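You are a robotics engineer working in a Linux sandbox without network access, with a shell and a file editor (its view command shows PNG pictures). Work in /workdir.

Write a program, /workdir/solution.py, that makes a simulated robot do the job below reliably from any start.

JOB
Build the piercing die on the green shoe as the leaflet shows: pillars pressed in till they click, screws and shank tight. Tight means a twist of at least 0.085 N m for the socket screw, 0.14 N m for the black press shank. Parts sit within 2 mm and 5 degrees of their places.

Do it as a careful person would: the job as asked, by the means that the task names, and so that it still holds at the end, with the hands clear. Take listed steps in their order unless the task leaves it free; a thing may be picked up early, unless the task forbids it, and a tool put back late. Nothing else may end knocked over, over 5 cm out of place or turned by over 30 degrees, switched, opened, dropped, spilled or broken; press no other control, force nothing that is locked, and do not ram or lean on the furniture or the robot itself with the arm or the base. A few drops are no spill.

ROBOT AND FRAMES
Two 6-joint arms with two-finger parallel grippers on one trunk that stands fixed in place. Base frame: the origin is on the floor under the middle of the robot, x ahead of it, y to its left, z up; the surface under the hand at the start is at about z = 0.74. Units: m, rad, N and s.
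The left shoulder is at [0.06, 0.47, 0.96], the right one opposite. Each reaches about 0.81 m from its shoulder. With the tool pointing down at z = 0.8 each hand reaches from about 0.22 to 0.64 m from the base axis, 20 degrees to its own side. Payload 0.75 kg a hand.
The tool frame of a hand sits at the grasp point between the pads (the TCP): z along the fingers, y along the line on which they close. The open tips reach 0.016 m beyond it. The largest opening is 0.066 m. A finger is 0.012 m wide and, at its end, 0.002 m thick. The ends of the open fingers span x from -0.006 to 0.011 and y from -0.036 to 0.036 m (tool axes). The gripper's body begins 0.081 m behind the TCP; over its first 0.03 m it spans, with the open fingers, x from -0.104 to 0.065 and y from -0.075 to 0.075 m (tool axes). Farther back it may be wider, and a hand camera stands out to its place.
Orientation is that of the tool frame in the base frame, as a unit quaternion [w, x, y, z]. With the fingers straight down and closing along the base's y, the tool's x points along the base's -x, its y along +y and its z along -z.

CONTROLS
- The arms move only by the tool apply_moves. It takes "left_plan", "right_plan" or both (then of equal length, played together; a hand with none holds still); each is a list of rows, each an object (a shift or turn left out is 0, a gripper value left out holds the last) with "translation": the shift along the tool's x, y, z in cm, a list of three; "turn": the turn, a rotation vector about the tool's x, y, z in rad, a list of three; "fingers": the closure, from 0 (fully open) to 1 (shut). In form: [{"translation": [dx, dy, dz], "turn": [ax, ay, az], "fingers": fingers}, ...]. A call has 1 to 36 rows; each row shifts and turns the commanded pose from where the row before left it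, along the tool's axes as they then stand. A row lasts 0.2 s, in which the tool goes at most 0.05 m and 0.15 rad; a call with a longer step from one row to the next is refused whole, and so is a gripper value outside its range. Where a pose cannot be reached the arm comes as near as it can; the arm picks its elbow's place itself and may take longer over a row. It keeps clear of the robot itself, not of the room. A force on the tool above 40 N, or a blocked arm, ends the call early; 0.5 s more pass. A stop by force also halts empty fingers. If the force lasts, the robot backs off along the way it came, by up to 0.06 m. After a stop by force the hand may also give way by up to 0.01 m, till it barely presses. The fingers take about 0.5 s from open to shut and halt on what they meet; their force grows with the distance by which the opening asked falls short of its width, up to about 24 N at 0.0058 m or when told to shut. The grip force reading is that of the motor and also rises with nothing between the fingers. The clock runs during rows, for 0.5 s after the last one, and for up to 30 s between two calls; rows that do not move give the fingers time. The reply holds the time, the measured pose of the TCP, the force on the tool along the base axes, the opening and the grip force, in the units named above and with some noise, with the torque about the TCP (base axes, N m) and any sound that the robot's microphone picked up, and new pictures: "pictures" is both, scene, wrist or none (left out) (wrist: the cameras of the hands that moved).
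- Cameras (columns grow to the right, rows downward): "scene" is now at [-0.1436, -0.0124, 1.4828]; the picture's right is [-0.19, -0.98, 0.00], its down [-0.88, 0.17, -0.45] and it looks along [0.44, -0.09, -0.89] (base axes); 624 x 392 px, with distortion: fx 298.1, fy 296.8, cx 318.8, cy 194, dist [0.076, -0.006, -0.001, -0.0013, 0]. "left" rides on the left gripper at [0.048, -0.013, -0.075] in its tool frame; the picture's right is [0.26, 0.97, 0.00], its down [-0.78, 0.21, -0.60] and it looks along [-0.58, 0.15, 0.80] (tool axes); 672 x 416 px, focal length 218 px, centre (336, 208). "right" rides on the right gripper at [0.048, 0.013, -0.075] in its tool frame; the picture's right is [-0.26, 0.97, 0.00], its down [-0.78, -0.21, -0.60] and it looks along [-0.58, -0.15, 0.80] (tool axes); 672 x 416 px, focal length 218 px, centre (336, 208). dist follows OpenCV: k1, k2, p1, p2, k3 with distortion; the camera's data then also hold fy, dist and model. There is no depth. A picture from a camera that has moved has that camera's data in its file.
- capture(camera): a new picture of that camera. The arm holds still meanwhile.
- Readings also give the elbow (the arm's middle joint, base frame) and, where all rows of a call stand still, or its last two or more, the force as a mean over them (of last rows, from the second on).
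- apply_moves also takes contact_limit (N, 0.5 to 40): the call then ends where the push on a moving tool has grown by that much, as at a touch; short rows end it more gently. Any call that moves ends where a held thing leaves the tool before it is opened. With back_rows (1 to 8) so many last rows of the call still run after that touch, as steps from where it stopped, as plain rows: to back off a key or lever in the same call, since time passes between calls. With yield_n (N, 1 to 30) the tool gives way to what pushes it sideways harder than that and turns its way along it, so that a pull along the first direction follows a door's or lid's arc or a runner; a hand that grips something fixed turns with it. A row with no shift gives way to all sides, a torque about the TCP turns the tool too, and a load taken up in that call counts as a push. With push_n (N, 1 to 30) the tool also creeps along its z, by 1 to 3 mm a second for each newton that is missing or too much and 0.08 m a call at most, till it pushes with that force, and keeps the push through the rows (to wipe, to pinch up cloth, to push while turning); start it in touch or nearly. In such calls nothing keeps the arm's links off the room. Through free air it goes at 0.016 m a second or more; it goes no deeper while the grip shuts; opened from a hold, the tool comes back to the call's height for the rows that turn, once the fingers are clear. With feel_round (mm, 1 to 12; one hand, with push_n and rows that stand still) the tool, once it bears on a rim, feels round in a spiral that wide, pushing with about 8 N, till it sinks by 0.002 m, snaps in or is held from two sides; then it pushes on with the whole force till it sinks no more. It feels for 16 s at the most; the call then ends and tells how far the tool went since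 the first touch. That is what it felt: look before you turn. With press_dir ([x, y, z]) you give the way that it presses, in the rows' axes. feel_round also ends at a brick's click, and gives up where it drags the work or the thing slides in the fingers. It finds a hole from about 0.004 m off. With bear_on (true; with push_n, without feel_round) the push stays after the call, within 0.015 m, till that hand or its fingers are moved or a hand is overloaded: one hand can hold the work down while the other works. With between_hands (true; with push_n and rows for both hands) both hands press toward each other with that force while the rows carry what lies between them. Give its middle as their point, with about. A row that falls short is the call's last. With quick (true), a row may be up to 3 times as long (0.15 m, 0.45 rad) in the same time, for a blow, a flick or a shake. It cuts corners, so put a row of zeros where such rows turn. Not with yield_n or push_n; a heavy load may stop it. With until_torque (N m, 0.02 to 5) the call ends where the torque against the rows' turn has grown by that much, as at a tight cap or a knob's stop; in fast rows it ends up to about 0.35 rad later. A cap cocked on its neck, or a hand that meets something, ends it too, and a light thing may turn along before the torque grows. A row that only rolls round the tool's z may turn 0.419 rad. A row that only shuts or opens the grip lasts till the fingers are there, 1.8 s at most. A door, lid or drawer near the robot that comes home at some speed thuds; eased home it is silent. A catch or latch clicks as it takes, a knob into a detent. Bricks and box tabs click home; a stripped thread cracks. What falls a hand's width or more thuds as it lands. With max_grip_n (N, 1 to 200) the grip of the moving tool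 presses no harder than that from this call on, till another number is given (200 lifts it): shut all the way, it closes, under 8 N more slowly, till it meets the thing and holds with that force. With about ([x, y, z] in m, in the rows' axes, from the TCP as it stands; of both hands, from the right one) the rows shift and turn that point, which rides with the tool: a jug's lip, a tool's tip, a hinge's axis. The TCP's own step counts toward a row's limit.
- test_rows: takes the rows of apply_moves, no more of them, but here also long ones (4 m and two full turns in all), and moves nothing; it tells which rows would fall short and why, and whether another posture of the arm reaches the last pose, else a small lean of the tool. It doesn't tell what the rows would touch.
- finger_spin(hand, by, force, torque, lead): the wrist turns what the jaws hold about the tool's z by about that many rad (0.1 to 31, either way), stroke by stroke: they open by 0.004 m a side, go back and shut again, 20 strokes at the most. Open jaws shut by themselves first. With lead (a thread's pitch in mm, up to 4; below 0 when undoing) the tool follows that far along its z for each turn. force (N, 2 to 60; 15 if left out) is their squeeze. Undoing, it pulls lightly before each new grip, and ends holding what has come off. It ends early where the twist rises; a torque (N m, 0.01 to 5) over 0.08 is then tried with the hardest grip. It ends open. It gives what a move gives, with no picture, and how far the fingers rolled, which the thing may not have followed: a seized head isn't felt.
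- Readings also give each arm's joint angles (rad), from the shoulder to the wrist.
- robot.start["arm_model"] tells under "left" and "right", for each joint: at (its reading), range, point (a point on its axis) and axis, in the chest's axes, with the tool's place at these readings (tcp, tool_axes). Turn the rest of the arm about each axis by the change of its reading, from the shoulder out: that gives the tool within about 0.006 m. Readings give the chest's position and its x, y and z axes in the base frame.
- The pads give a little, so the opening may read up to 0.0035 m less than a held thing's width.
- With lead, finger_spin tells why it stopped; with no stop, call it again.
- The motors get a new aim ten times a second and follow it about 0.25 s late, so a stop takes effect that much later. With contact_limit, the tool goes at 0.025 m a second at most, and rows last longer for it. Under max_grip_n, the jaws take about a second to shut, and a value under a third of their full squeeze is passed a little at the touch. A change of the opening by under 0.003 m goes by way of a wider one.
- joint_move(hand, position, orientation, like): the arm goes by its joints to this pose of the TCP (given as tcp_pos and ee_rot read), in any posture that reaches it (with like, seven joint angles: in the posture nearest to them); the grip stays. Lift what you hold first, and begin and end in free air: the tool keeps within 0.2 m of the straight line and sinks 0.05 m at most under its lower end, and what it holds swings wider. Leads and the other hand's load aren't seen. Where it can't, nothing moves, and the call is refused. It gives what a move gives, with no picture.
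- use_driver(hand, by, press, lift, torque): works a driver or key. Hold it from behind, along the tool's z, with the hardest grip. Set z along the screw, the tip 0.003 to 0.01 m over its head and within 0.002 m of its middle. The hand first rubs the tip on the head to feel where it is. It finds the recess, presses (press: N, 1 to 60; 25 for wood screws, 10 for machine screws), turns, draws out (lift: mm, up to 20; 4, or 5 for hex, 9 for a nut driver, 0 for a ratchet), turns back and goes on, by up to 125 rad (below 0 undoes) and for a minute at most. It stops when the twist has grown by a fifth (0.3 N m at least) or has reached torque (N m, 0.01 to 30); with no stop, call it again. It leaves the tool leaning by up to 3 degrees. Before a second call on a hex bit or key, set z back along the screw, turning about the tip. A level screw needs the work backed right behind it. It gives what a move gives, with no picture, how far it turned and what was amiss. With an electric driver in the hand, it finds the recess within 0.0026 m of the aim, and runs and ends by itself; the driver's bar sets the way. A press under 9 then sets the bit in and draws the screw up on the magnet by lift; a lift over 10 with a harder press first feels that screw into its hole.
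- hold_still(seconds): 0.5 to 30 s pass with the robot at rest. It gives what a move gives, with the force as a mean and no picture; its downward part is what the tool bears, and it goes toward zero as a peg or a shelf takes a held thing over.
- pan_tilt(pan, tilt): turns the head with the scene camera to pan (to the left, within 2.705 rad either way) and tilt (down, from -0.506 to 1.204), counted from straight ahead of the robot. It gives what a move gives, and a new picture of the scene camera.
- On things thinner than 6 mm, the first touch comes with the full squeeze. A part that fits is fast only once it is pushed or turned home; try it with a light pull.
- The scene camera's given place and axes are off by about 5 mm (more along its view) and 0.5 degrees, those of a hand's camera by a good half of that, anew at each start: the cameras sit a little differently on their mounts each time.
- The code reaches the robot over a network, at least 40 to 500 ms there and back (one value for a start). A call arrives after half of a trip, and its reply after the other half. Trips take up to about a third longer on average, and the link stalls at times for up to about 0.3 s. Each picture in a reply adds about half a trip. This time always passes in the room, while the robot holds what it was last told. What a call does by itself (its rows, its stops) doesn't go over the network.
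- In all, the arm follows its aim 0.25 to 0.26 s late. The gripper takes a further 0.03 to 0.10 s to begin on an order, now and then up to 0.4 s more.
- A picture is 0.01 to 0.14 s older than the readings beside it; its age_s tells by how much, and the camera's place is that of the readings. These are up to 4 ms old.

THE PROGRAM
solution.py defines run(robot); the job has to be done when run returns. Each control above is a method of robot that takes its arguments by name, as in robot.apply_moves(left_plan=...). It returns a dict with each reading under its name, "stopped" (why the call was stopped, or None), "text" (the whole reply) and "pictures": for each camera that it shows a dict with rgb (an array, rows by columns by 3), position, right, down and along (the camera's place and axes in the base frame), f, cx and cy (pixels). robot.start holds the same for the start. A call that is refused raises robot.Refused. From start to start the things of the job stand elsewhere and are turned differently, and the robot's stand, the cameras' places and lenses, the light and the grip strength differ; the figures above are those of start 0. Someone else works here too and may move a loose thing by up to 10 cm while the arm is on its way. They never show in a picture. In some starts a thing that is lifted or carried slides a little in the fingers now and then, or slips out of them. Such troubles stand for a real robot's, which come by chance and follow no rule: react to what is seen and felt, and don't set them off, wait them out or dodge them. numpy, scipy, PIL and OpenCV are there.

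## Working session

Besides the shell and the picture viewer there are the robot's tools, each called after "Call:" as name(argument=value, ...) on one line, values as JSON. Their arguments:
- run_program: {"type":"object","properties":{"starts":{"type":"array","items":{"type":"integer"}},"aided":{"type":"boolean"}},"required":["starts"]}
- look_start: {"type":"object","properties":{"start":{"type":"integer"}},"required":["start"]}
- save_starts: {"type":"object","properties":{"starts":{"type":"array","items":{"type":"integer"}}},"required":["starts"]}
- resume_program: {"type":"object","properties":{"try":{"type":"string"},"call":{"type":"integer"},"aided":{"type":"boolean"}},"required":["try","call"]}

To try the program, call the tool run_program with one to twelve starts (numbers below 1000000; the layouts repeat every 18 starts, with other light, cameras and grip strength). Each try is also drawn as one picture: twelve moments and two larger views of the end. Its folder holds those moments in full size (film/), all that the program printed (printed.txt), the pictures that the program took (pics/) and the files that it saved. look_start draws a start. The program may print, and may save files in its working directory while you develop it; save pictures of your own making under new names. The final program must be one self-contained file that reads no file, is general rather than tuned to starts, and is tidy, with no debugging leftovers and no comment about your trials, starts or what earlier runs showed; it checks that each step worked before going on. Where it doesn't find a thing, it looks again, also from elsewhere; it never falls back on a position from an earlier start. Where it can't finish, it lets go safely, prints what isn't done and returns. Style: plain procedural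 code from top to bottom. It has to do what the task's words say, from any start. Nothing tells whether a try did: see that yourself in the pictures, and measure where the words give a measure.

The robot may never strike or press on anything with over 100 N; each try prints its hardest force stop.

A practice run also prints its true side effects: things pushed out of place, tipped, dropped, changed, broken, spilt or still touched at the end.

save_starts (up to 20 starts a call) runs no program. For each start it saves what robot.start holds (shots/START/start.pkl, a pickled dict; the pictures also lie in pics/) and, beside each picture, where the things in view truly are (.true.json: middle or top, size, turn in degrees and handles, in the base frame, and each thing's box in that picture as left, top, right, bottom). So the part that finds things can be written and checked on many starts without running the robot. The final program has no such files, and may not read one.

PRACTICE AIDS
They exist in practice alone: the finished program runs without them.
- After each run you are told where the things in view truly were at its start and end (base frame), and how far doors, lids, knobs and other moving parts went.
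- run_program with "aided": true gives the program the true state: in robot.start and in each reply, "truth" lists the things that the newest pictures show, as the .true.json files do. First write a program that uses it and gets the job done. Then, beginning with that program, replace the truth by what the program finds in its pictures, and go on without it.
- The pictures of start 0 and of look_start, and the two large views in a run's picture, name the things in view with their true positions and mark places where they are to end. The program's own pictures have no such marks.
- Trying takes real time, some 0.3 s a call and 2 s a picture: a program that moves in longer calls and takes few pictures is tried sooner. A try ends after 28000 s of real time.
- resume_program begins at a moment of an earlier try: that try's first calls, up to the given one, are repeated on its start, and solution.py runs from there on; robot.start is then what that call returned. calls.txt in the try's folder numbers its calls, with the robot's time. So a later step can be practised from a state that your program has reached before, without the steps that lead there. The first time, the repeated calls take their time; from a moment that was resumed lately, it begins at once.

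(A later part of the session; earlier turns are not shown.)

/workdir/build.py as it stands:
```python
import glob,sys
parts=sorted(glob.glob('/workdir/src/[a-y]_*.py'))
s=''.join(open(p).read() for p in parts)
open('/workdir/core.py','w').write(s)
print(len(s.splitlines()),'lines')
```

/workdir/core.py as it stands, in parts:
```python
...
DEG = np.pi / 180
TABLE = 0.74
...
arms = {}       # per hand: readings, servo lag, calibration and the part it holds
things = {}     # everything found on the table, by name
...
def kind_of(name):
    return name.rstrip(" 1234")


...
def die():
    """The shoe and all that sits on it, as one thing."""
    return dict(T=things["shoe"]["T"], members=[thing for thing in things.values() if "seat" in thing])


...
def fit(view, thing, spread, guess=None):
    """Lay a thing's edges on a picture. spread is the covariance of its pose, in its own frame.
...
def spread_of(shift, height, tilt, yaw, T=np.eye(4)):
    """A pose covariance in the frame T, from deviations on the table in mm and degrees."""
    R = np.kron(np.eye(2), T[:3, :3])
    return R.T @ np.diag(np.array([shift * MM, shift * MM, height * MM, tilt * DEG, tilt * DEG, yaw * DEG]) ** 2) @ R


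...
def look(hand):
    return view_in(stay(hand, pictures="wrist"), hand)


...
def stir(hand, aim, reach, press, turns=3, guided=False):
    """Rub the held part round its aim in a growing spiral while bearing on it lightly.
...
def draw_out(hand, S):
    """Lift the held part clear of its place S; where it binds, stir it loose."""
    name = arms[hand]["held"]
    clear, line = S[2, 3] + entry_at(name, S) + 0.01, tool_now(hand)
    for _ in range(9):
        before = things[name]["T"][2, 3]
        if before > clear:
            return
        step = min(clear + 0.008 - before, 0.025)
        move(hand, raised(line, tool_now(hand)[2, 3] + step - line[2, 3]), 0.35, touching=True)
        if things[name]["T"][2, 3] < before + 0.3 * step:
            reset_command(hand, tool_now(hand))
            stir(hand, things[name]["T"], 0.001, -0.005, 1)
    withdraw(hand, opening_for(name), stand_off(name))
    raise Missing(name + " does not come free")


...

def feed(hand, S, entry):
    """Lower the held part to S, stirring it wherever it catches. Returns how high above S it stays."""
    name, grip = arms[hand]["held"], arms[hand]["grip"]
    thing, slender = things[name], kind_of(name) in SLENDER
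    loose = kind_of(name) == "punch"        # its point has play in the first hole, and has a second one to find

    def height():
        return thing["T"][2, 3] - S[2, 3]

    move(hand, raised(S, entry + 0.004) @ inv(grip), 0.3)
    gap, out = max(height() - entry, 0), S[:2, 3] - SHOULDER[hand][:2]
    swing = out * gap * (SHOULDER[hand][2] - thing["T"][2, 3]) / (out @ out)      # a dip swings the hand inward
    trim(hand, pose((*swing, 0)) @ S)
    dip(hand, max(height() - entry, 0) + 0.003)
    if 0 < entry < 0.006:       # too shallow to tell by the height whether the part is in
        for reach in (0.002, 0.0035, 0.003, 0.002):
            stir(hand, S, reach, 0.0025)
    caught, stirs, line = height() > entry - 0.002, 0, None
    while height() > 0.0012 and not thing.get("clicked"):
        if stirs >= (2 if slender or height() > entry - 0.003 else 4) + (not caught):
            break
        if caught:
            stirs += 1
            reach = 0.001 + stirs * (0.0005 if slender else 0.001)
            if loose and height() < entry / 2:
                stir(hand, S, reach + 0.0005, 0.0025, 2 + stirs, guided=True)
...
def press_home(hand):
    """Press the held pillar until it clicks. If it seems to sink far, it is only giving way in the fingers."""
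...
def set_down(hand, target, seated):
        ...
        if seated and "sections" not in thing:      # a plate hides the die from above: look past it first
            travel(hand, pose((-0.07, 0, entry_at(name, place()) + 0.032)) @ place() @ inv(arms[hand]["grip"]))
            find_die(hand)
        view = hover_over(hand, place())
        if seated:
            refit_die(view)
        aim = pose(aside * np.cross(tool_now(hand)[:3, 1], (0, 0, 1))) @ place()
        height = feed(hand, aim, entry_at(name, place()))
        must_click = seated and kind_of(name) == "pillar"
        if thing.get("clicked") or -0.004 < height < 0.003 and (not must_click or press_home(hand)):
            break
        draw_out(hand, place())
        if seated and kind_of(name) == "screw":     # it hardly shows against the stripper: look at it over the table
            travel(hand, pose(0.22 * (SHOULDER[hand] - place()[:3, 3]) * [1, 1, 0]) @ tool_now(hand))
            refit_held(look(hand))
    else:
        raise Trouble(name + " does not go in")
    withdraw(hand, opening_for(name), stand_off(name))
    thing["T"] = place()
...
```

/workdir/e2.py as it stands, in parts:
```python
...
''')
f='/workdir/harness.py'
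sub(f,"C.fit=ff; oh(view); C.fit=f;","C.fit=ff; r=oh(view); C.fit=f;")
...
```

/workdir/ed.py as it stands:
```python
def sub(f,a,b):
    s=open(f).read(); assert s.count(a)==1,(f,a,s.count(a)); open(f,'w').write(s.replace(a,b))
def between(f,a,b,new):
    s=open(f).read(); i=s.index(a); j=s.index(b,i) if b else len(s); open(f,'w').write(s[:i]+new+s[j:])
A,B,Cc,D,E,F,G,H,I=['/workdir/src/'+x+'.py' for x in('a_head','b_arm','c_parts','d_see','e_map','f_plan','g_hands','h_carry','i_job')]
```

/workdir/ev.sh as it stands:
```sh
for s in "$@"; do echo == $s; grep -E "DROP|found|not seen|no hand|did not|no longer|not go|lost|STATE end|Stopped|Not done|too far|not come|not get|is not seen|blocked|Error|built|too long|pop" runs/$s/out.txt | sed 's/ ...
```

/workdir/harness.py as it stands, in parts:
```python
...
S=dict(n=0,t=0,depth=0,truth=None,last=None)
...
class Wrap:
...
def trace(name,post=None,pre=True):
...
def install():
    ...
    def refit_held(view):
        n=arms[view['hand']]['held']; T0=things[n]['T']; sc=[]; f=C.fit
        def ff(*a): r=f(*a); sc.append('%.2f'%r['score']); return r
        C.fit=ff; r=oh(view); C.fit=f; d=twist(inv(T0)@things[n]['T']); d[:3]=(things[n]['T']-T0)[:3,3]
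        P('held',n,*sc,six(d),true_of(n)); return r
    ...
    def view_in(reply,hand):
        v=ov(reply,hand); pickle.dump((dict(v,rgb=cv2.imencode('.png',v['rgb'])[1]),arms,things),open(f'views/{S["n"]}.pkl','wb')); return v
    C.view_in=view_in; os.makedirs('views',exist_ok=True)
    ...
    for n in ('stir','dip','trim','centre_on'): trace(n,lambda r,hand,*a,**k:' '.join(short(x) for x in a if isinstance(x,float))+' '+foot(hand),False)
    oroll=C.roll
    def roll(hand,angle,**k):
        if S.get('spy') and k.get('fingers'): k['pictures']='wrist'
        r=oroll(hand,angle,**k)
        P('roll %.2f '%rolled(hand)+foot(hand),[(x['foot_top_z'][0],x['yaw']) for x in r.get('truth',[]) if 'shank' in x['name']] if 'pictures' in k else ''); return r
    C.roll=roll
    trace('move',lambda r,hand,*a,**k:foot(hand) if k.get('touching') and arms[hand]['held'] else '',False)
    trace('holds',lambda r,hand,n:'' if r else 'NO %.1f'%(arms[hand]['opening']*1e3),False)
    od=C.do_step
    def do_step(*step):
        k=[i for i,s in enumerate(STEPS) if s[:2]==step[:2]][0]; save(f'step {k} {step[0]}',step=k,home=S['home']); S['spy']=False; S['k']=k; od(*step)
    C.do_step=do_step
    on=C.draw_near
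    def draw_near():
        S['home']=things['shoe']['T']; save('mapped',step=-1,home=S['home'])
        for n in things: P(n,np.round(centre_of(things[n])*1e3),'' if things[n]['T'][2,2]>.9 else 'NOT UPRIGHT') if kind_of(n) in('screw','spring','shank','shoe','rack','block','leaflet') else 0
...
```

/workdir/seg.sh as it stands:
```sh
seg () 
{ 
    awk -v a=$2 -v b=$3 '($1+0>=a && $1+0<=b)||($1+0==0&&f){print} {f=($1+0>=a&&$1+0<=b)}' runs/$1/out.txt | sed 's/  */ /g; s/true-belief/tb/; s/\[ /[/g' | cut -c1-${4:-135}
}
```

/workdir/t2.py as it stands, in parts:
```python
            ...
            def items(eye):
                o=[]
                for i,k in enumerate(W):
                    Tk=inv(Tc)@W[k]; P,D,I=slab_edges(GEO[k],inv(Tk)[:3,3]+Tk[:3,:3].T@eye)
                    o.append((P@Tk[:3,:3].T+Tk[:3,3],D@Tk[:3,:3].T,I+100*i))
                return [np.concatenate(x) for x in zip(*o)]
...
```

```bash
cd /workdir; cat > e15.py <<'E'
from ed import *
sub(H,'''    if 0 < entry < 0.006:       # too shallow to tell by the height whether the part is in
        for reach in (0.002, 0.0035, 0.003, 0.002):
            stir(hand, S, reach, 0.0025)
''','''    if 0 < entry < 0.006:       # too shallow for the joints to tell whether the part is in
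        for reach in (0.002, 0.0035, 0.002):
            stir(hand, S, reach, 0.0025)
            if seen_sunk(hand, S):
                return 0.0
        return entry
''')
sub(H,'''def feed(hand, S, entry):''','''def seen_sunk(hand, S):
    """Whether a picture shows the held part upright, and as low against the die as its place S."""
    view = look(hand)
    refit_held(view)
    T = things[arms[hand]["held"]]["T"]
    lifted = fit(view, die(), spread_of(1, 2, 0.25, 0.3))["T"][2, 3] - TABLE
    return -0.004 < T[2, 3] - S[2, 3] - lifted < 0.0018 and T[2, 2] > np.cos(4 * DEG)


def feed(hand, S, entry):''')
E
python e15.py; python build.py; python - <<'E'
from ed import *
sub('/workdir/harness.py',"    trace('holds',","""    def sunk_log(r,hand,S_):
        v=S['view']; T=things[arms[hand]['held']]['T']; f=fit(v,die(),spread_of(1,2,.25,.3))
        return '%s h %.1f die %.1f s%.2f tilt %.1f'%(r,(T[2,3]-S_[2,3])*1e3,(f['T'][2,3]-TABLE)*1e3,f['score'],np.arccos(min(1,T[2,2]))/DEG)
    trace('seen_sunk',sunk_log,False)
    trace('holds',""")
sub('/workdir/harness.py',"v=ov(reply,hand); pickle","v=S['view']=ov(reply,hand); pickle")
E
. seg.sh; grep -n "STATE step [23] " runs/044_start152/out.txt; seg 044_start152 130 256 125 | sed 's/tz[-0-9.]* //; s/z\[.*\] //' | grep -E "held|fit|= feed|pick_up|^[a-z]" | head -40
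```

```text
2061 lines
90: 129  395  == STATE step 2 screw
307: 390 1058  == STATE step 3 screw
 132 407 fit screw 2 s0.84 n67 [-1.5 1.6 -0.4 0. -0. 0. ] tb [0.7 -1.7 0.6] tilt 0 yaw -137.0
 139 420 held screw 2 0.83 [0. -0.3 -0.5 -0.1 -0.3 -0. ] tb [1.3 -0.9 1. ] tilt 1 yaw -137.0
 142 430 held screw 2 0.96 [-0.5 -0.5 -0.2 -0. -0.6 0. ] tb [-1.1 0.3 -0.9] tilt 0 yaw 152.0
 142 430 fit die s0.90 n576 [-0.5 -2.3 0.2] tb [-0.2 1.9 11. ] z
 150 448 = feed 20.3
 154 457 held screw 2 0.86 [-0.1 -0.2 1.9 0.1 0. 0. ] tb [-1.7 0.1 0.1] tilt 1 yaw 144.0
 157 465 held screw 2 0.94 [0.2 0.2 0.3 -0. 0.5 -0. ] tb [-1.1 0.5 -0.8] tilt 2 yaw 144.0
 157 465 fit die s0.91 n575 [0.1 -0. 0.1] tb [-0.3 1.9 11. ] z
 165 483 = feed 20.4
 169 492 held screw 2 0.92 [-0.7 0.1 1.9 -0.9 -0.2 0. ] tb [-1.7 0.8 -0.2] tilt 2 yaw 143.0
 172 500 held screw 2 0.94 [-0. 0.2 0.2 -0.4 0.1 0. ] tb [-1.4 0.8 0.1] tilt 2 yaw 143.0
 172 500 fit die s0.91 n577 [-0. -0.1 -0.1] tb [-0.3 2. 11. ] z
 184 525 = feed 3.5
 189 536 held screw 2 0.94 [0.1 0.1 0. -0.3 0.2 0. ] tb [-1. 0.5 -0.4] tilt 1 yaw 143.0
 192 544 held screw 2 0.94 [0. 0.1 0. -0.1 0.1 0. ] tb [-1.3 0.8 -0.9] tilt 2 yaw 143.0
 192 544 fit die s0.89 n582 [0. 0.2 -0. ] tb [-0.3 1.8 11. ] z
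 204 571 = feed 3.6
 209 582 held screw 2 0.87 [0.6 0.2 -0.1 0.1 0.6 0. ] tb [-1.8 0.6 -0.5] tilt 3 yaw 146.0
 212 590 held screw 2 0.90 [0.3 0.3 0.1 -0. 0.6 -0. ] tb [-1. 1.1 -0.1] tilt 3 yaw 144.0
 212 590 fit die s0.90 n581 [-0.1 -0.3 0. ] tb [-0.2 2.1 11. ] z
 220 609 = feed 18.8
 224 618 held screw 2 0.61 0.87 [1.3 0. 3.7 1.3 1.4 0. ] tb [-1.6 0.3 -0.9] tilt 4 yaw 146.0
 227 626 held screw 2 0.91 [0.1 -0.2 -0. 0.7 -0.1 -0. ] tb [-2.3 0.2 -0.1] tilt 3 yaw 146.0
 227 626 fit die s0.90 n585 [0.4 0.1 0.1] tb [-0.6 2. 11. ] z
 238 649 = feed 7.4
 242 658 held screw 2 0.89 [0.7 0.1 0. 0.8 0.7 -0. ] tb [-1.8 -0.1 -0.1] tilt 3 yaw 146.0
screw 2 does not go in
 245 666 held screw 2 0.82 [0.2 0.2 0.1 0.4 0.4 -0. ] tb [-3.1 -0.1 -2.3] tilt 4 yaw 172.0
 250 678 = feed 0.1
 254 684 fit screw 2 s0.48 n69 [-1.1 -2.7 0.6 -0.2 0.4 -0. ] tb [-6.9 -13.2 -13.5] tilt 85 yaw 162.0
 254 684 pick_up screw 2 left c0.0 lean -5
```

```bash
cd /workdir; cat > e16.py <<'E'
from ed import *
sub(H,'''        must_click = seated and kind_of(name) == "pillar"
        if thing.get("clicked") or -0.004 < height < 0.003 and (not must_click or press_home(hand)):
''','''        if thing.get("clicked") or -0.004 < height < slack and (not must_click or press_home(hand)):
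''')
sub(H,'''    name = arms[hand]["held"]
    thing = things[name]

    def place():''','''    name = arms[hand]["held"]
    thing, must_click = things[name], seated and kind_of(name) == "pillar"
    slack = 0.008 if seated and kind_of(name) == "screw" else 0.003     # a screw slides down the rest of its hole

    def place():''')
E
python e16.py; python build.py; awk 'length>120' core.py; cp core.py v/core_045.py; grep -h "= feed" runs/044*/out.txt | wc -l;  python - <<'E'
import glob,re,collections
R=collections.defaultdict(list)
for f in sorted(glob.glob('runs/044_start*/out.txt')):
    for l in open(f):
        m=re.search(r'held ([a-z]+(?: plate)?)',l)
        if m: k=m.group(1)
        if 'set_down' in l: se='True' in l; R[k].append([]) if se else 0
        if '= feed' in l and se: R[k][-1].append(round(float(l.split()[-1])))
for k,v in R.items(): print(k,len(v),[x for x in v if len(x)>1])
E
```

```text
2061 lines
221
die plate 13 []
stripper 13 [[4, 1]]
screw 25 [[20, 20, 4, 4, 19, 7], [-4, -1], [22, 0]]
pillar 25 []
spring 25 []
punch plate 12 []
punch 52 [[3, -3]]
blue plate 13 []
shank 13 [[-5, -2]]
```

Call:
run_program(starts=[157,173,170,171,174,175,176,177,178,179,180,181], aided=true)

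```text
start 157: the program ran to its end; ended at 1707 s after 802 calls; force stops 0; side effects: none; picture: runs/045_start157/film.png
truly, at the start (base frame, m): bright die plate middle [0.282, 0.258, 0.765], turned -74.0 degrees; black stripper plate middle [0.378, 0.286, 0.765], turned -74.0 degrees; red die spring middle [0.331, 0.059, 0.763], turned 58.0 degrees; red die spring middle [0.567, 0.109, 0.763], turned -107.0 degrees; piercing punch middle [0.507, 0.276, 0.777], turned -89.0 degrees; piercing punch middle [0.507, 0.24, 0.777], turned -89.0 degrees; piercing punch middle [0.508, 0.204, 0.777], turned -89.0 degrees; piercing punch middle [0.508, 0.168, 0.777], turned -89.0 degrees; grey punch plate middle [0.293, -0.219, 0.765], turned -98.0 degrees; blue pressure plate middle [0.383, -0.231, 0.765], turned -98.0 degrees; guide pillar middle [0.505, 0.376, 0.819], turned -89.0 degrees; socket screw middle [0.585, -0.14, 0.757], turned 116.0 degrees; guide pillar middle [0.506, 0.321, 0.819], turned -89.0 degrees; socket screw middle [0.663, -0.224, 0.757], turned 156.0 degrees; black press shank middle [0.554, 0.033, 0.765], turned 66.0 degrees; drilled block middle [0.507, 0.276, 0.76], turned -89.0 degrees
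truly, at the end (base frame, m): bright die plate middle [0.429, 0.0, 0.767], turned 86.0 degrees; black stripper plate middle [0.428, 0.0, 0.778], turned -94.0 degrees; red die spring middle [0.434, 0.082, 0.789], turned 72.0 degrees; red die spring middle [0.422, -0.082, 0.789], turned -169.0 degrees; piercing punch middle [0.431, 0.049, 0.805], turned -137.0 degrees; piercing punch middle [0.429, 0.017, 0.805], turned -121.0 degrees; piercing punch middle [0.427, -0.016, 0.805], turned -111.0 degrees; grey punch plate middle [0.428, 0.0, 0.817], turned 86.0 degrees; blue pressure plate middle [0.428, 0.0, 0.837], turned -94.0 degrees; guide pillar middle [0.423, -0.083, 0.8], turned -97.0 degrees; socket screw middle [0.453, 0.055, 0.772], turned 126.0 degrees; guide pillar middle [0.434, 0.083, 0.8], turned -121.0 degrees; socket screw middle [0.404, -0.056, 0.772], turned 88.0 degrees; black press shank middle [0.428, 0.0, 0.858], turned 20.0 degrees; orange hex key middle [0.514, -0.34, 0.809], turned -90.0 degrees; plate rest middle [0.33, 0.272, 0.75], turned -74.0 degrees

start 173: the program ran to its end; ended at 1900 s after 767 calls; force stops 0; side effects: none; picture: runs/045_start173/film.png
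truly, at the start (base frame, m): bright die plate middle [0.309, 0.183, 0.765], turned -71.0 degrees; black stripper plate middle [0.404, 0.216, 0.765], turned -71.0 degrees; red die spring middle [0.544, -0.05, 0.763], turned -177.0 degrees; red die spring middle [0.59, -0.105, 0.763], turned 155.0 degrees; piercing punch middle [0.518, 0.222, 0.777], turned -84.0 degrees; piercing punch middle [0.521, 0.187, 0.777], turned -84.0 degrees; piercing punch middle [0.525, 0.151, 0.777], turned -84.0 degrees; piercing punch middle [0.528, 0.115, 0.777], turned -84.0 degrees; grey punch plate middle [0.278, -0.342, 0.765], turned -88.0 degrees; blue pressure plate middle [0.368, -0.34, 0.765], turned -88.0 degrees; guide pillar middle [0.508, 0.322, 0.819], turned -84.0 degrees; socket screw middle [0.45, -0.422, 0.757], turned -32.0 degrees; guide pillar middle [0.513, 0.267, 0.819], turned -84.0 degrees; socket screw middle [0.537, -0.123, 0.757], turned -104.0 degrees; black press shank middle [0.223, -0.294, 0.765], turned 59.0 degrees; plate rest middle [0.356, 0.2, 0.75], turned -71.0 degrees
truly, at the end (base frame, m): bright die plate middle [0.433, -0.038, 0.767], turned 90.0 degrees; black stripper plate middle [0.433, -0.039, 0.778], turned 90.0 degrees; red die spring middle [0.434, 0.044, 0.789], turned -141.0 degrees; red die spring middle [0.433, -0.121, 0.789], turned 97.0 degrees; piercing punch middle [0.433, 0.01, 0.805], turned -143.0 degrees; piercing punch middle [0.433, -0.022, 0.805], turned -111.0 degrees; piercing punch middle [0.433, -0.055, 0.805], turned -111.0 degrees; piercing punch middle [0.433, -0.087, 0.805], turned -110.0 degrees; grey punch plate middle [0.433, -0.039, 0.817], turned -90.0 degrees; blue pressure plate middle [0.433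, -0.038, 0.837], turned -90.0 degrees; guide pillar middle [0.434, 0.045, 0.8], turned -120.0 degrees; socket screw middle [0.412, -0.095, 0.772], turned -50.0 degrees; guide pillar middle [0.433, -0.121, 0.8], turned 170.0 degrees; black press shank middle [0.433, -0.038, 0.858], turned 3.0 degrees; orange hex key middle [0.477, -0.357, 0.809], turned -119.0 degrees; plate rest middle [0.323, -0.341, 0.75], turned -88.0 degrees

start 170: the program ran to its end; ended at 1580 s after 754 calls; force stops 0; side effects: none; picture: runs/045_start170/film.png
truly, at the start (base frame, m): bright die plate middle [0.427, 0.349, 0.765], turned -88.0 degrees; black stripper plate middle [0.527, 0.352, 0.765], turned -88.0 degrees; red die spring middle [0.645, 0.208, 0.763], turned 176.0 degrees; red die spring middle [0.389, 0.022, 0.763], turned -70.0 degrees; piercing punch middle [0.634, 0.404, 0.777], turned -106.0 degrees; piercing punch middle [0.624, 0.369, 0.777], turned -106.0 degrees; piercing punch middle [0.614, 0.334, 0.777], turned -106.0 degrees; piercing punch middle [0.604, 0.3, 0.777], turned -106.0 degrees; grey punch plate middle [0.414, -0.165, 0.765], turned -90.0 degrees; blue pressure plate middle [0.504, -0.165, 0.765], turned -90.0 degrees; guide pillar middle [0.661, 0.5, 0.819], turned -106.0 degrees; socket screw middle [0.34, -0.163, 0.757], turned -137.0 degrees; guide pillar middle [0.646, 0.447, 0.819], turned -106.0 degrees; socket screw middle [0.633, 0.067, 0.757], turned -98.0 degrees; black press shank middle [0.56, -0.128, 0.765], turned 102.0 degrees; plate rest middle [0.459, -0.165, 0.75], turned -90.0 degrees
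truly, at the end (base frame, m): bright die plate middle [0.532, 0.078, 0.767], turned -98.0 degrees; black stripper plate middle [0.532, 0.077, 0.778], turned -98.0 degrees; red die spring middle [0.519, -0.004, 0.789], turned 103.0 degrees; red die spring middle [0.544, 0.159, 0.789], turned -95.0 degrees; piercing punch middle [0.539, 0.126, 0.805], turned 161.0 degrees; piercing punch middle [0.534, 0.094, 0.805], turned -154.0 degrees; piercing punch middle [0.529, 0.061, 0.805], turned -149.0 degrees; grey punch plate middle [0.532, 0.078, 0.817], turned -98.0 degrees; blue pressure plate middle [0.532, 0.078, 0.837], turned -98.0 degrees; guide pillar middle [0.544, 0.159, 0.8], turned 162.0 degrees; socket screw middle [0.561, 0.131, 0.772], turned 111.0 degrees; guide pillar middle [0.519, -0.005, 0.8], turned 163.0 degrees; black press shank middle [0.532, 0.078, 0.858], turned 125.0 degrees; plate rest middle [0.477, 0.351, 0.75], turned -88.0 degrees

start 171: the program ran to its end; ended at 2081 s after 948 calls; force stops 14, the hardest at 40 N; side effects: none; picture: runs/045_start171/film.png
truly, at the start (base frame, m): bright die plate middle [0.338, 0.198, 0.765], turned -67.0 degrees; black stripper plate middle [0.43, 0.238, 0.765], turned -67.0 degrees; red die spring middle [0.351, -0.049, 0.763], turned -158.0 degrees; red die spring middle [0.609, -0.055, 0.763], turned 70.0 degrees; piercing punch middle [0.579, 0.248, 0.777], turned -107.0 degrees; piercing punch middle [0.568, 0.213, 0.777], turned -107.0 degrees; piercing punch middle [0.558, 0.179, 0.777], turned -107.0 degrees; piercing punch middle [0.547, 0.145, 0.777], turned -107.0 degrees; grey punch plate middle [0.329, -0.282, 0.765], turned -87.0 degrees;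 blue pressure plate middle [0.419, -0.278, 0.765], turned -87.0 degrees; guide pillar middle [0.609, 0.343, 0.819], turned -107.0 degrees; socket screw middle [0.41, -0.025, 0.757], turned -109.0 degrees; guide pillar middle [0.592, 0.291, 0.819], turned -107.0 degrees; socket screw middle [0.352, -0.16, 0.757], turned -103.0 degrees; black press shank middle [0.521, -0.188, 0.765], turned 173.0 degrees; plate rest middle [0.384, 0.218, 0.75], turned -67.0 degrees
truly, at the end (base frame, m): bright die plate middle [0.477, 0.003, 0.767], turned -90.0 degrees; black stripper plate middle [0.477, 0.003, 0.778], turned -90.0 degrees; red die spring middle [0.477, 0.086, 0.789], turned -62.0 degrees; red die spring middle [0.476, -0.079, 0.789], turned 11.0 degrees; piercing punch middle [0.477, 0.02, 0.805], turned -141.0 degrees; piercing punch middle [0.477, 0.052, 0.805], turned -165.0 degrees; grey punch plate middle [0.477, 0.003, 0.817], turned 90.0 degrees; blue pressure plate middle [0.477, 0.004, 0.837], turned -90.0 degrees; guide pillar middle [0.476, -0.079, 0.8], turned -120.0 degrees; socket screw middle [0.456, -0.053, 0.772], turned -27.0 degrees; guide pillar middle [0.477, 0.087, 0.8], turned -141.0 degrees; black press shank middle [0.477, 0.004, 0.858], turned -174.0 degrees; plate rest middle [0.374, -0.28, 0.75], turned -87.0 degrees; plate rest middle [0.384, 0.218, 0.75], turned -67.0 degrees; orange hex key middle [0.588, -0.342, 0.809], turned -90.0 degrees

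start 174: the program ran to its end; ended at 1716 s after 742 calls; force stops 0; side effects: none; picture: runs/045_start174/film.png
truly, at the start (base frame, m): bright die plate middle [0.262, 0.246, 0.765], turned -70.0 degrees; black stripper plate middle [0.356, 0.28, 0.765], turned -70.0 degrees; red die spring middle [0.438, 0.308, 0.763], turned 1.0 degrees; red die spring middle [0.322, 0.008, 0.763], turned -60.0 degrees; piercing punch middle [0.542, 0.264, 0.777], turned -99.0 degrees; piercing punch middle [0.536, 0.229, 0.777], turned -99.0 degrees; piercing punch middle [0.531, 0.193, 0.777], turned -99.0 degrees; piercing punch middle [0.525, 0.157, 0.777], turned -99.0 degrees; grey punch plate middle [0.273, -0.252, 0.765], turned -88.0 degrees; blue pressure plate middle [0.363, -0.249, 0.765], turned -88.0 degrees; guide pillar middle [0.557, 0.363, 0.819], turned -99.0 degrees; socket screw middle [0.482, -0.238, 0.757], turned 26.0 degrees; guide pillar middle [0.549, 0.309, 0.819], turned -99.0 degrees; socket screw middle [0.463, -0.162, 0.757], turned 167.0 degrees; black press shank middle [0.595, -0.158, 0.753], turned -77.0 degrees; green die shoe middle [0.449, 0.0, 0.762], turned -90.0 degrees
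truly, at the end (base frame, m): bright die plate middle [0.427, 0.002, 0.767], turned 88.0 degrees; black stripper plate middle [0.427, 0.002, 0.778], turned -92.0 degrees; red die spring middle [0.43, 0.085, 0.789], turned -30.0 degrees; red die spring middle [0.423, -0.081, 0.789], turned 37.0 degrees; piercing punch middle [0.428, 0.018, 0.805], turned -133.0 degrees; piercing punch middle [0.429, 0.051, 0.805], turned -151.0 degrees; piercing punch middle [0.426, -0.014, 0.805], turned -128.0 degrees; piercing punch middle [0.425, -0.046, 0.805], turned -126.0 degrees; grey punch plate middle [0.427, 0.002, 0.817], turned 88.0 degrees; blue pressure plate middle [0.427, 0.002, 0.837], turned -92.0 degrees; guide pillar middle [0.424, -0.081, 0.8], turned -120.0 degrees; socket screw middle [0.404, -0.054, 0.772], turned 48.0 degrees; guide pillar middle [0.43, 0.085, 0.8], turned -132.0 degrees; black press shank middle [0.427, 0.002, 0.858], turned 64.0 degrees; plate rest middle [0.309, 0.263, 0.75], turned -70.0 degrees; plate rest middle [0.318, -0.25, 0.75], turned -88.0 degrees

start 175: the program ran to its end; ended at 1777 s after 791 calls; force stops 0; side effects: none; picture: runs/045_start175/film.png
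truly, at the start (base frame, m): bright die plate middle [0.282, 0.258, 0.765], turned -74.0 degrees; black stripper plate middle [0.378, 0.286, 0.765], turned -74.0 degrees; red die spring middle [0.331, 0.059, 0.763], turned 58.0 degrees; red die spring middle [0.567, 0.109, 0.763], turned -107.0 degrees; piercing punch middle [0.507, 0.276, 0.777], turned -89.0 degrees; piercing punch middle [0.507, 0.24, 0.777], turned -89.0 degrees; piercing punch middle [0.508, 0.204, 0.777], turned -89.0 degrees; piercing punch middle [0.508, 0.168, 0.777], turned -89.0 degrees; grey punch plate middle [0.293, -0.219, 0.765], turned -98.0 degrees; blue pressure plate middle [0.383, -0.231, 0.765], turned -98.0 degrees; guide pillar middle [0.505, 0.376, 0.819], turned -89.0 degrees; socket screw middle [0.585, -0.14, 0.757], turned 116.0 degrees; guide pillar middle [0.506, 0.321, 0.819], turned -89.0 degrees; socket screw middle [0.663, -0.224, 0.757], turned 156.0 degrees; black press shank middle [0.554, 0.033, 0.765], turned 66.0 degrees; green die shoe middle [0.449, 0.0, 0.762], turned -90.0 degrees
truly, at the end (base frame, m): bright die plate middle [0.429, -0.001, 0.767], turned 86.0 degrees; black stripper plate middle [0.429, -0.001, 0.778], turned -94.0 degrees; red die spring middle [0.434, 0.082, 0.789], turned 71.0 degrees; red die spring middle [0.423, -0.083, 0.789], turned -169.0 degrees; piercing punch middle [0.432, 0.048, 0.805], turned -135.0 degrees; piercing punch middle [0.43, 0.016, 0.805], turned -120.0 degrees; piercing punch middle [0.428, -0.017, 0.805], turned -118.0 degrees; grey punch plate middle [0.429, 0.0, 0.817], turned 86.0 degrees; blue pressure plate middle [0.429, -0.001, 0.837], turned -94.0 degrees; guide pillar middle [0.424,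 -0.083, 0.8], turned -99.0 degrees; socket screw middle [0.454, 0.055, 0.772], turned 96.0 degrees; guide pillar middle [0.434, 0.082, 0.8], turned -120.0 degrees; socket screw middle [0.404, -0.056, 0.772], turned 114.0 degrees; black press shank middle [0.429, -0.001, 0.858], turned 27.0 degrees; orange hex key middle [0.514, -0.34, 0.809], turned -90.0 degrees; plate rest middle [0.33, 0.272, 0.75], turned -74.0 degrees

start 176: the program ran to its end; ended at 1747 s after 796 calls; force stops 0; side effects: none; picture: runs/045_start176/film.png
truly, at the start (base frame, m): bright die plate middle [0.31, 0.217, 0.765], turned -101.0 degrees; black stripper plate middle [0.408, 0.197, 0.765], turned -101.0 degrees; red die spring middle [0.362, -0.116, 0.763], turned -90.0 degrees; red die spring middle [0.408, -0.001, 0.763], turned -38.0 degrees; piercing punch middle [0.501, 0.24, 0.777], turned -93.0 degrees; piercing punch middle [0.499, 0.204, 0.777], turned -93.0 degrees; piercing punch middle [0.497, 0.168, 0.777], turned -93.0 degrees; piercing punch middle [0.495, 0.132, 0.777], turned -93.0 degrees; grey punch plate middle [0.378, -0.303, 0.765], turned -86.0 degrees; blue pressure plate middle [0.468, -0.297, 0.765], turned -86.0 degrees; guide pillar middle [0.507, 0.34, 0.819], turned -93.0 degrees; socket screw middle [0.295, 0.008, 0.757], turned -142.0 degrees; guide pillar middle [0.504, 0.285, 0.819], turned -93.0 degrees; socket screw middle [0.406, -0.161, 0.757], turned 159.0 degrees; black press shank middle [0.304, -0.233, 0.765], turned 40.0 degrees; plate rest middle [0.359, 0.207, 0.75], turned -101.0 degrees
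truly, at the end (base frame, m): bright die plate middle [0.476, -0.033, 0.767], turned 87.0 degrees; black stripper plate middle [0.476, -0.033, 0.778], turned -93.0 degrees; red die spring middle [0.472, -0.115, 0.789], turned -88.0 degrees; red die spring middle [0.48, 0.05, 0.789], turned -59.0 degrees; piercing punch middle [0.478, 0.016, 0.805], turned -149.0 degrees; piercing punch middle [0.477, -0.016, 0.805], turned -121.0 degrees; piercing punch middle [0.475, -0.049, 0.805], turned -121.0 degrees; piercing punch middle [0.473, -0.082, 0.805], turned -121.0 degrees; grey punch plate middle [0.476, -0.032, 0.817], turned -93.0 degrees; blue pressure plate middle [0.476, -0.033, 0.837], turned -93.0 degrees; guide pillar middle [0.48, 0.051, 0.8], turned -135.0 degrees; socket screw middle [0.5, 0.024, 0.772], turned -74.0 degrees; guide pillar middle [0.472, -0.115, 0.8], turned 153.0 degrees; socket screw middle [0.452, -0.088, 0.772], turned 159.0 degrees; black press shank middle [0.476, -0.033, 0.858], turned 37.0 degrees; orange hex key middle [0.552, -0.393, 0.809], turned -91.0 degrees

start 177: the program ran to its end; ended at 2035 s after 861 calls; force stops 0; side effects: pd shoe was pushed out of place; pd shank is still touched; picture: runs/045_start177/film.png
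truly, at the start (base frame, m): bright die plate middle [0.33, 0.194, 0.765], turned -83.0 degrees; black stripper plate middle [0.429, 0.206, 0.765], turned -83.0 degrees; red die spring middle [0.283, -0.171, 0.763], turned -148.0 degrees; red die spring middle [0.578, -0.087, 0.763], turned -169.0 degrees; piercing punch middle [0.537, 0.255, 0.777], turned -105.0 degrees; piercing punch middle [0.528, 0.221, 0.777], turned -105.0 degrees; piercing punch middle [0.519, 0.186, 0.777], turned -105.0 degrees; piercing punch middle [0.51, 0.151, 0.777], turned -105.0 degrees; grey punch plate middle [0.291, -0.357, 0.765], turned -71.0 degrees; blue pressure plate middle [0.376, -0.328, 0.765], turned -71.0 degrees; guide pillar middle [0.563, 0.352, 0.819], turned -105.0 degrees; socket screw middle [0.24, -0.01, 0.757], turned -103.0 degrees; guide pillar middle [0.549, 0.299, 0.819], turned -105.0 degrees; socket screw middle [0.6, -0.166, 0.757], turned 79.0 degrees; black press shank middle [0.556, -0.43, 0.765], turned -47.0 degrees; green die shoe middle [0.449, -0.05, 0.762], turned -90.0 degrees
truly, at the end (base frame, m): bright die plate middle [0.347, -0.034, 0.767], turned 90.0 degrees; black stripper plate middle [0.347, -0.034, 0.778], turned -90.0 degrees; red die spring middle [0.347, -0.117, 0.789], turned -149.0 degrees; red die spring middle [0.348, 0.049, 0.789], turned -153.0 degrees; grey punch plate middle [0.348, -0.034, 0.817], turned -90.0 degrees; blue pressure plate middle [0.347, -0.034, 0.837], turned -90.0 degrees; guide pillar middle [0.347, -0.117, 0.8], turned -96.0 degrees; socket screw middle [0.326, -0.091, 0.772], turned -101.0 degrees; guide pillar middle [0.348, 0.049, 0.8], turned -136.0 degrees; black press shank middle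 [0.345, -0.033, 0.867], turned -52.0 degrees; green die shoe middle [0.347, -0.034, 0.762], turned -90.0 degrees; plate rest middle [0.379, 0.2, 0.75], turned -83.0 degrees; plate rest middle [0.333, -0.342, 0.75], turned -71.0 degrees; drilled block middle [0.538, 0.255, 0.76], turned -105.0 degrees; drilled block middle [0.522, -0.347, 0.771], turned -94.0 degrees; leaflet middle [0.751, -0.031, 0.873], turned -94.0 degrees

start 178: the program ran to its end; ended at 1668 s after 783 calls; force stops 0; side effects: pd shoe was pushed out of place; pd punch3 is still touched; picture: runs/045_start178/film.png
truly, at the start (base frame, m): bright die plate middle [0.383, 0.251, 0.765], turned -112.0 degrees; black stripper plate middle [0.476, 0.213, 0.765], turned -112.0 degrees; red die spring middle [0.652, -0.018, 0.763], turned -121.0 degrees; red die spring middle [0.429, 0.013, 0.763], turned 99.0 degrees; piercing punch middle [0.6, 0.312, 0.777], turned -102.0 degrees; piercing punch middle [0.592, 0.277, 0.777], turned -102.0 degrees; piercing punch middle [0.585, 0.242, 0.777], turned -102.0 degrees; piercing punch middle [0.577, 0.207, 0.777], turned -102.0 degrees; grey punch plate middle [0.429, -0.264, 0.765], turned -99.0 degrees; blue pressure plate middle [0.517, -0.279, 0.765], turned -99.0 degrees; guide pillar middle [0.622, 0.41, 0.819], turned -102.0 degrees; socket screw middle [0.345, -0.133, 0.757], turned -105.0 degrees; guide pillar middle [0.61, 0.356, 0.819], turned -102.0 degrees; socket screw middle [0.381, -0.01, 0.757], turned -138.0 degrees; black press shank middle [0.323, -0.191, 0.765], turned -125.0 degrees; plate rest middle [0.43, 0.232, 0.75], turned -112.0 degrees
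truly, at the end (base frame, m): bright die plate middle [0.352, 0.0, 0.767], turned -91.0 degrees; black stripper plate middle [0.352, 0.0, 0.778], turned -91.0 degrees; red die spring middle [0.35, -0.084, 0.789], turned -9.0 degrees; red die spring middle [0.355, 0.083, 0.789], turned 165.0 degrees; piercing punch middle [0.352, -0.051, 0.834], turned -117.0 degrees; grey punch plate middle [0.353, -0.001, 0.817], turned -91.0 degrees; blue pressure plate middle [0.517, -0.279, 0.765], turned -99.0 degrees; guide pillar middle [0.354, 0.083, 0.8], turned -150.0 degrees; socket screw middle [0.33, -0.057, 0.772], turned -178.0 degrees; guide pillar middle [0.35, -0.083, 0.8], turned 173.0 degrees; black press shank middle [0.323, -0.191, 0.765], turned -125.0 degrees; green die shoe middle [0.352, 0.0, 0.762], turned -91.0 degrees; plate rest middle [0.473, -0.271, 0.75], turned -99.0 degrees; plate rest middle [0.43, 0.232, 0.75], turned -112.0 degrees; drilled block middle [0.642, -0.293, 0.771], turned -101.0 degrees; orange hex key middle [0.627, -0.369, 0.809], turned -101.0 degrees

start 179: the program ran to its end; ended at 1299 s after 356 calls; force stops 2, the hardest at 40 N; side effects: none; picture: runs/045_start179/film.png
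truly, at the start (base frame, m): bright die plate middle [0.28, 0.141, 0.765], turned -68.0 degrees; black stripper plate middle [0.372, 0.179, 0.765], turned -68.0 degrees; red die spring middle [0.233, -0.309, 0.763], turned -171.0 degrees; red die spring middle [0.542, 0.034, 0.763], turned -15.0 degrees; piercing punch middle [0.503, 0.199, 0.777], turned -104.0 degrees; piercing punch middle [0.494, 0.164, 0.777], turned -104.0 degrees; grey punch plate middle [0.322, -0.285, 0.765], turned -93.0 degrees; blue pressure plate middle [0.412, -0.29, 0.765], turned -93.0 degrees; guide pillar middle [0.527, 0.296, 0.819], turned -104.0 degrees; socket screw middle [0.61, -0.087, 0.757], turned 164.0 degrees; guide pillar middle [0.514, 0.243, 0.819], turned -104.0 degrees; socket screw middle [0.252, -0.185, 0.757], turned 62.0 degrees; black press shank middle [0.562, -0.257, 0.765], turned -136.0 degrees; plate rest middle [0.326, 0.16, 0.75], turned -68.0 degrees; drilled block middle [0.503, 0.199, 0.76], turned -104.0 degrees; green die shoe middle [0.449, -0.05, 0.762], turned -90.0 degrees
truly, at the end (base frame, m): bright die plate middle [0.428, -0.042, 0.767], turned 89.0 degrees; black stripper plate middle [0.395, 0.08, 0.766], turned 66.0 degrees; red die spring middle [0.233, -0.309, 0.763], turned -171.0 degrees; red die spring middle [0.542, 0.034, 0.763], turned -15.0 degrees; piercing punch middle [0.485, 0.129, 0.777], turned -104.0 degrees; piercing punch middle [0.476, 0.094, 0.777], turned -104.0 degrees; grey punch plate middle [0.322, -0.285, 0.765], turned -93.0 degrees; blue pressure plate middle [0.412, -0.29, 0.765], turned -93.0 degrees; guide pillar middle [0.527, 0.296, 0.819], turned -104.0 degrees; guide pillar middle [0.514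, 0.243, 0.819], turned -104.0 degrees; socket screw middle [0.252, -0.185, 0.757], turned 62.0 degrees; black press shank middle [0.562, -0.257, 0.765], turned -136.0 degrees; orange hex key middle [0.499, -0.384, 0.809], turned -95.0 degrees; plate rest middle [0.367, -0.287, 0.75], turned -93.0 degrees; drilled block middle [0.505, -0.306, 0.771], turned -95.0 degrees; plate rest middle [0.325, 0.162, 0.75], turned -68.0 degrees

start 180: the program ran to its end; ended at 2113 s after 879 calls; force stops 0; side effects: none; picture: runs/045_start180/film.png
truly, at the start (base frame, m): bright die plate middle [0.31, 0.206, 0.765], turned -78.0 degrees; black stripper plate middle [0.408, 0.226, 0.765], turned -78.0 degrees; red die spring middle [0.262, 0.067, 0.763], turned 1.0 degrees; red die spring middle [0.317, -0.069, 0.763], turned 70.0 degrees; piercing punch middle [0.526, 0.295, 0.777], turned -108.0 degrees; piercing punch middle [0.515, 0.26, 0.777], turned -108.0 degrees; piercing punch middle [0.504, 0.226, 0.777], turned -108.0 degrees; piercing punch middle [0.493, 0.192, 0.777], turned -108.0 degrees; grey punch plate middle [0.261, -0.299, 0.765], turned -79.0 degrees; blue pressure plate middle [0.349, -0.282, 0.765], turned -79.0 degrees; guide pillar middle [0.557, 0.39, 0.819], turned -108.0 degrees; socket screw middle [0.489, -0.151, 0.757], turned 145.0 degrees; guide pillar middle [0.54, 0.337, 0.819], turned -108.0 degrees; socket screw middle [0.517, 0.127, 0.757], turned 128.0 degrees; black press shank middle [0.553, -0.076, 0.765], turned 129.0 degrees; plate rest middle [0.359, 0.216, 0.75], turned -78.0 degrees
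truly, at the end (base frame, m): bright die plate middle [0.428, 0.003, 0.767], turned 85.0 degrees; black stripper plate middle [0.428, 0.003, 0.778], turned -94.0 degrees; red die spring middle [0.435, 0.085, 0.789], turned -2.0 degrees; red die spring middle [0.422, -0.079, 0.789], turned -112.0 degrees; piercing punch middle [0.432, 0.051, 0.805], turned -161.0 degrees; piercing punch middle [0.429, 0.019, 0.805], turned -141.0 degrees; piercing punch middle [0.427, -0.014, 0.805], turned -140.0 degrees; grey punch plate middle [0.428, 0.003, 0.817], turned -95.0 degrees; blue pressure plate middle [0.428, 0.003, 0.837], turned 85.0 degrees; guide pillar middle [0.435, 0.086, 0.8], turned -155.0 degrees; socket screw middle [0.403, -0.052, 0.772], turned 127.0 degrees; guide pillar middle [0.422, -0.08, 0.8], turned 171.0 degrees; socket screw middle [0.454, 0.058, 0.772], turned 84.0 degrees; black press shank middle [0.428, 0.003, 0.858], turned 147.0 degrees; orange hex key middle [0.446, -0.389, 0.809], turned -100.0 degrees; plate rest middle [0.305, -0.291, 0.75], turned -79.0 degrees

start 181: the program ran to its end; ended at 2026 s after 869 calls; force stops 0; side effects: none; picture: runs/045_start181/film.png
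truly, at the start (base frame, m): bright die plate middle [0.311, 0.238, 0.765], turned -71.0 degrees; black stripper plate middle [0.406, 0.271, 0.765], turned -71.0 degrees; red die spring middle [0.612, 0.039, 0.763], turned 58.0 degrees; red die spring middle [0.318, 0.11, 0.763], turned 152.0 degrees; piercing punch middle [0.569, 0.271, 0.777], turned -75.0 degrees; grey punch plate middle [0.316, -0.304, 0.765], turned -78.0 degrees; blue pressure plate middle [0.404, -0.285, 0.765], turned -78.0 degrees; guide pillar middle [0.543, 0.367, 0.819], turned -75.0 degrees; socket screw middle [0.328, -0.07, 0.757], turned -177.0 degrees; guide pillar middle [0.557, 0.314, 0.819], turned -75.0 degrees; socket screw middle [0.47, 0.152, 0.757], turned 99.0 degrees; black press shank middle [0.298, -0.16, 0.765], turned -83.0 degrees; plate rest middle [0.358, 0.254, 0.75], turned -71.0 degrees; drilled block middle [0.569, 0.271, 0.76], turned -75.0 degrees; green die shoe middle [0.499, 0.0, 0.762], turned -90.0 degrees; plate rest middle [0.36, -0.295, 0.75], turned -78.0 degrees
truly, at the end (base frame, m): bright die plate middle [0.478, 0.002, 0.767], turned 85.0 degrees; black stripper plate middle [0.478, 0.002, 0.778], turned -95.0 degrees; red die spring middle [0.471, -0.079, 0.789], turned 85.0 degrees; red die spring middle [0.485, 0.085, 0.789], turned 148.0 degrees; piercing punch middle [0.479, 0.019, 0.805], turned -108.0 degrees; piercing punch middle [0.476, -0.014, 0.805], turned -111.0 degrees; piercing punch middle [0.482, 0.051, 0.805], turned -131.0 degrees; grey punch plate middle [0.478, 0.002, 0.817], turned 85.0 degrees; blue pressure plate middle [0.478, 0.003, 0.837], turned -95.0 degrees; guide pillar middle [0.471, -0.08, 0.8], turned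 -91.0 degrees; guide pillar middle [0.485, 0.085, 0.8], turned -111.0 degrees; socket screw middle [0.504, 0.058, 0.772], turned 60.0 degrees; black press shank middle [0.478, 0.003, 0.858], turned 16.0 degrees; plate rest middle [0.36, -0.295, 0.75], turned -78.0 degrees; plate rest middle [0.358, 0.254, 0.75], turned -71.0 degrees; orange hex key middle [0.603, -0.315, 0.809], turned -76.0 degrees
```

```bash
cd /workdir && bash ev.sh 045_start177 045_start178 045_start179 045_start171 2>&1 | cut -c1-220 | head -150
```

```text
== 045_start177
spring 2 is no longer where it was
 393 1041    found spring 2 [536. -47. 763.] tilt 0 tb [-3.9  4.1  0.2] z[0.74, 0.786] tilt 0 yaw -162.0
shank is not seen where it was put
 687 1741    found shank [346. -71. 855.] tilt 90 tb [-2.1 10.9 -0. ] z[0.837, 0.872] tilt 90 yaw 173.0
    if r['time_s']-S.get('t_step',r['time_s'])>S.get('cap',420) or r['time_s']>3600: raise SystemExit('step too long')
SystemExit: step too long
== 045_start178
punch 4 does not go in
    if r['time_s']-S.get('t_step',r['time_s'])>S.get('cap',420) or r['time_s']>3600: raise SystemExit('step too long')
SystemExit: step too long
== 045_start179
 137  432    found stripper [330.  80. 759.] tilt 29 tb [-1.3 -3.9  0.5] z[0.74, 0.78] tilt 28 yaw 12.0
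no hand can get at stripper
 165  547    found stripper [330.  80. 760.] tilt 29 tb [-1.3 -3.6 -0.3] z[0.74, 0.78] tilt 28 yaw 12.0
no hand can get at stripper
 193  661    found stripper [330.  79. 760.] tilt 29 tb [-1.4 -3.4 -0.2] z[0.74, 0.78] tilt 28 yaw 12.0
no hand can get at stripper
 221  774    found stripper [330.  80. 760.] tilt 29 tb [-1.1 -3.5  0.1] z[0.74, 0.78] tilt 28 yaw 12.0
no hand can get at stripper
 249  888    found stripper [330.  80. 760.] tilt 29 tb [-1.2 -3.7  0. ] z[0.74, 0.78] tilt 28 yaw 12.0
no hand can get at stripper
 277 1002    found stripper [331.  80. 760.] tilt 29 tb [-1.5 -3.5 -0.1] z[0.74, 0.78] tilt 28 yaw 12.0
no hand can get at stripper
 305 1117    found stripper [330.  79. 760.] tilt 29 tb [-1.1 -3.4 -0.5] z[0.74, 0.78] tilt 28 yaw 12.0
no hand can get at stripper
 333 1232    found stripper [330.  80. 760.] tilt 29 tb [-1.2 -3.7 -0.1] z[0.74, 0.78] tilt 28 yaw 12.0
no hand can get at stripper
Stopped: stripper could not be put in its place. Not done: stripper, screw, screw, pillar, pillar, spring, spring, punch plate, punch, 
 333 1232  == STATE end
== 045_start171
die plate does not come free
 205  546    found die plate [372.  11. 779.] tilt 10 tb [-1.7 -1.   0. ] z[0.762, 0.795] tilt 10 yaw -90.0
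die plate does not come free
 316  833    found die plate [371.   6. 779.] tilt 10 tb [-1.2 -1.7 -0.3] z[0.762, 0.796] tilt 10 yaw -90.0
 923 2006  == STATE end
The die is built.
```

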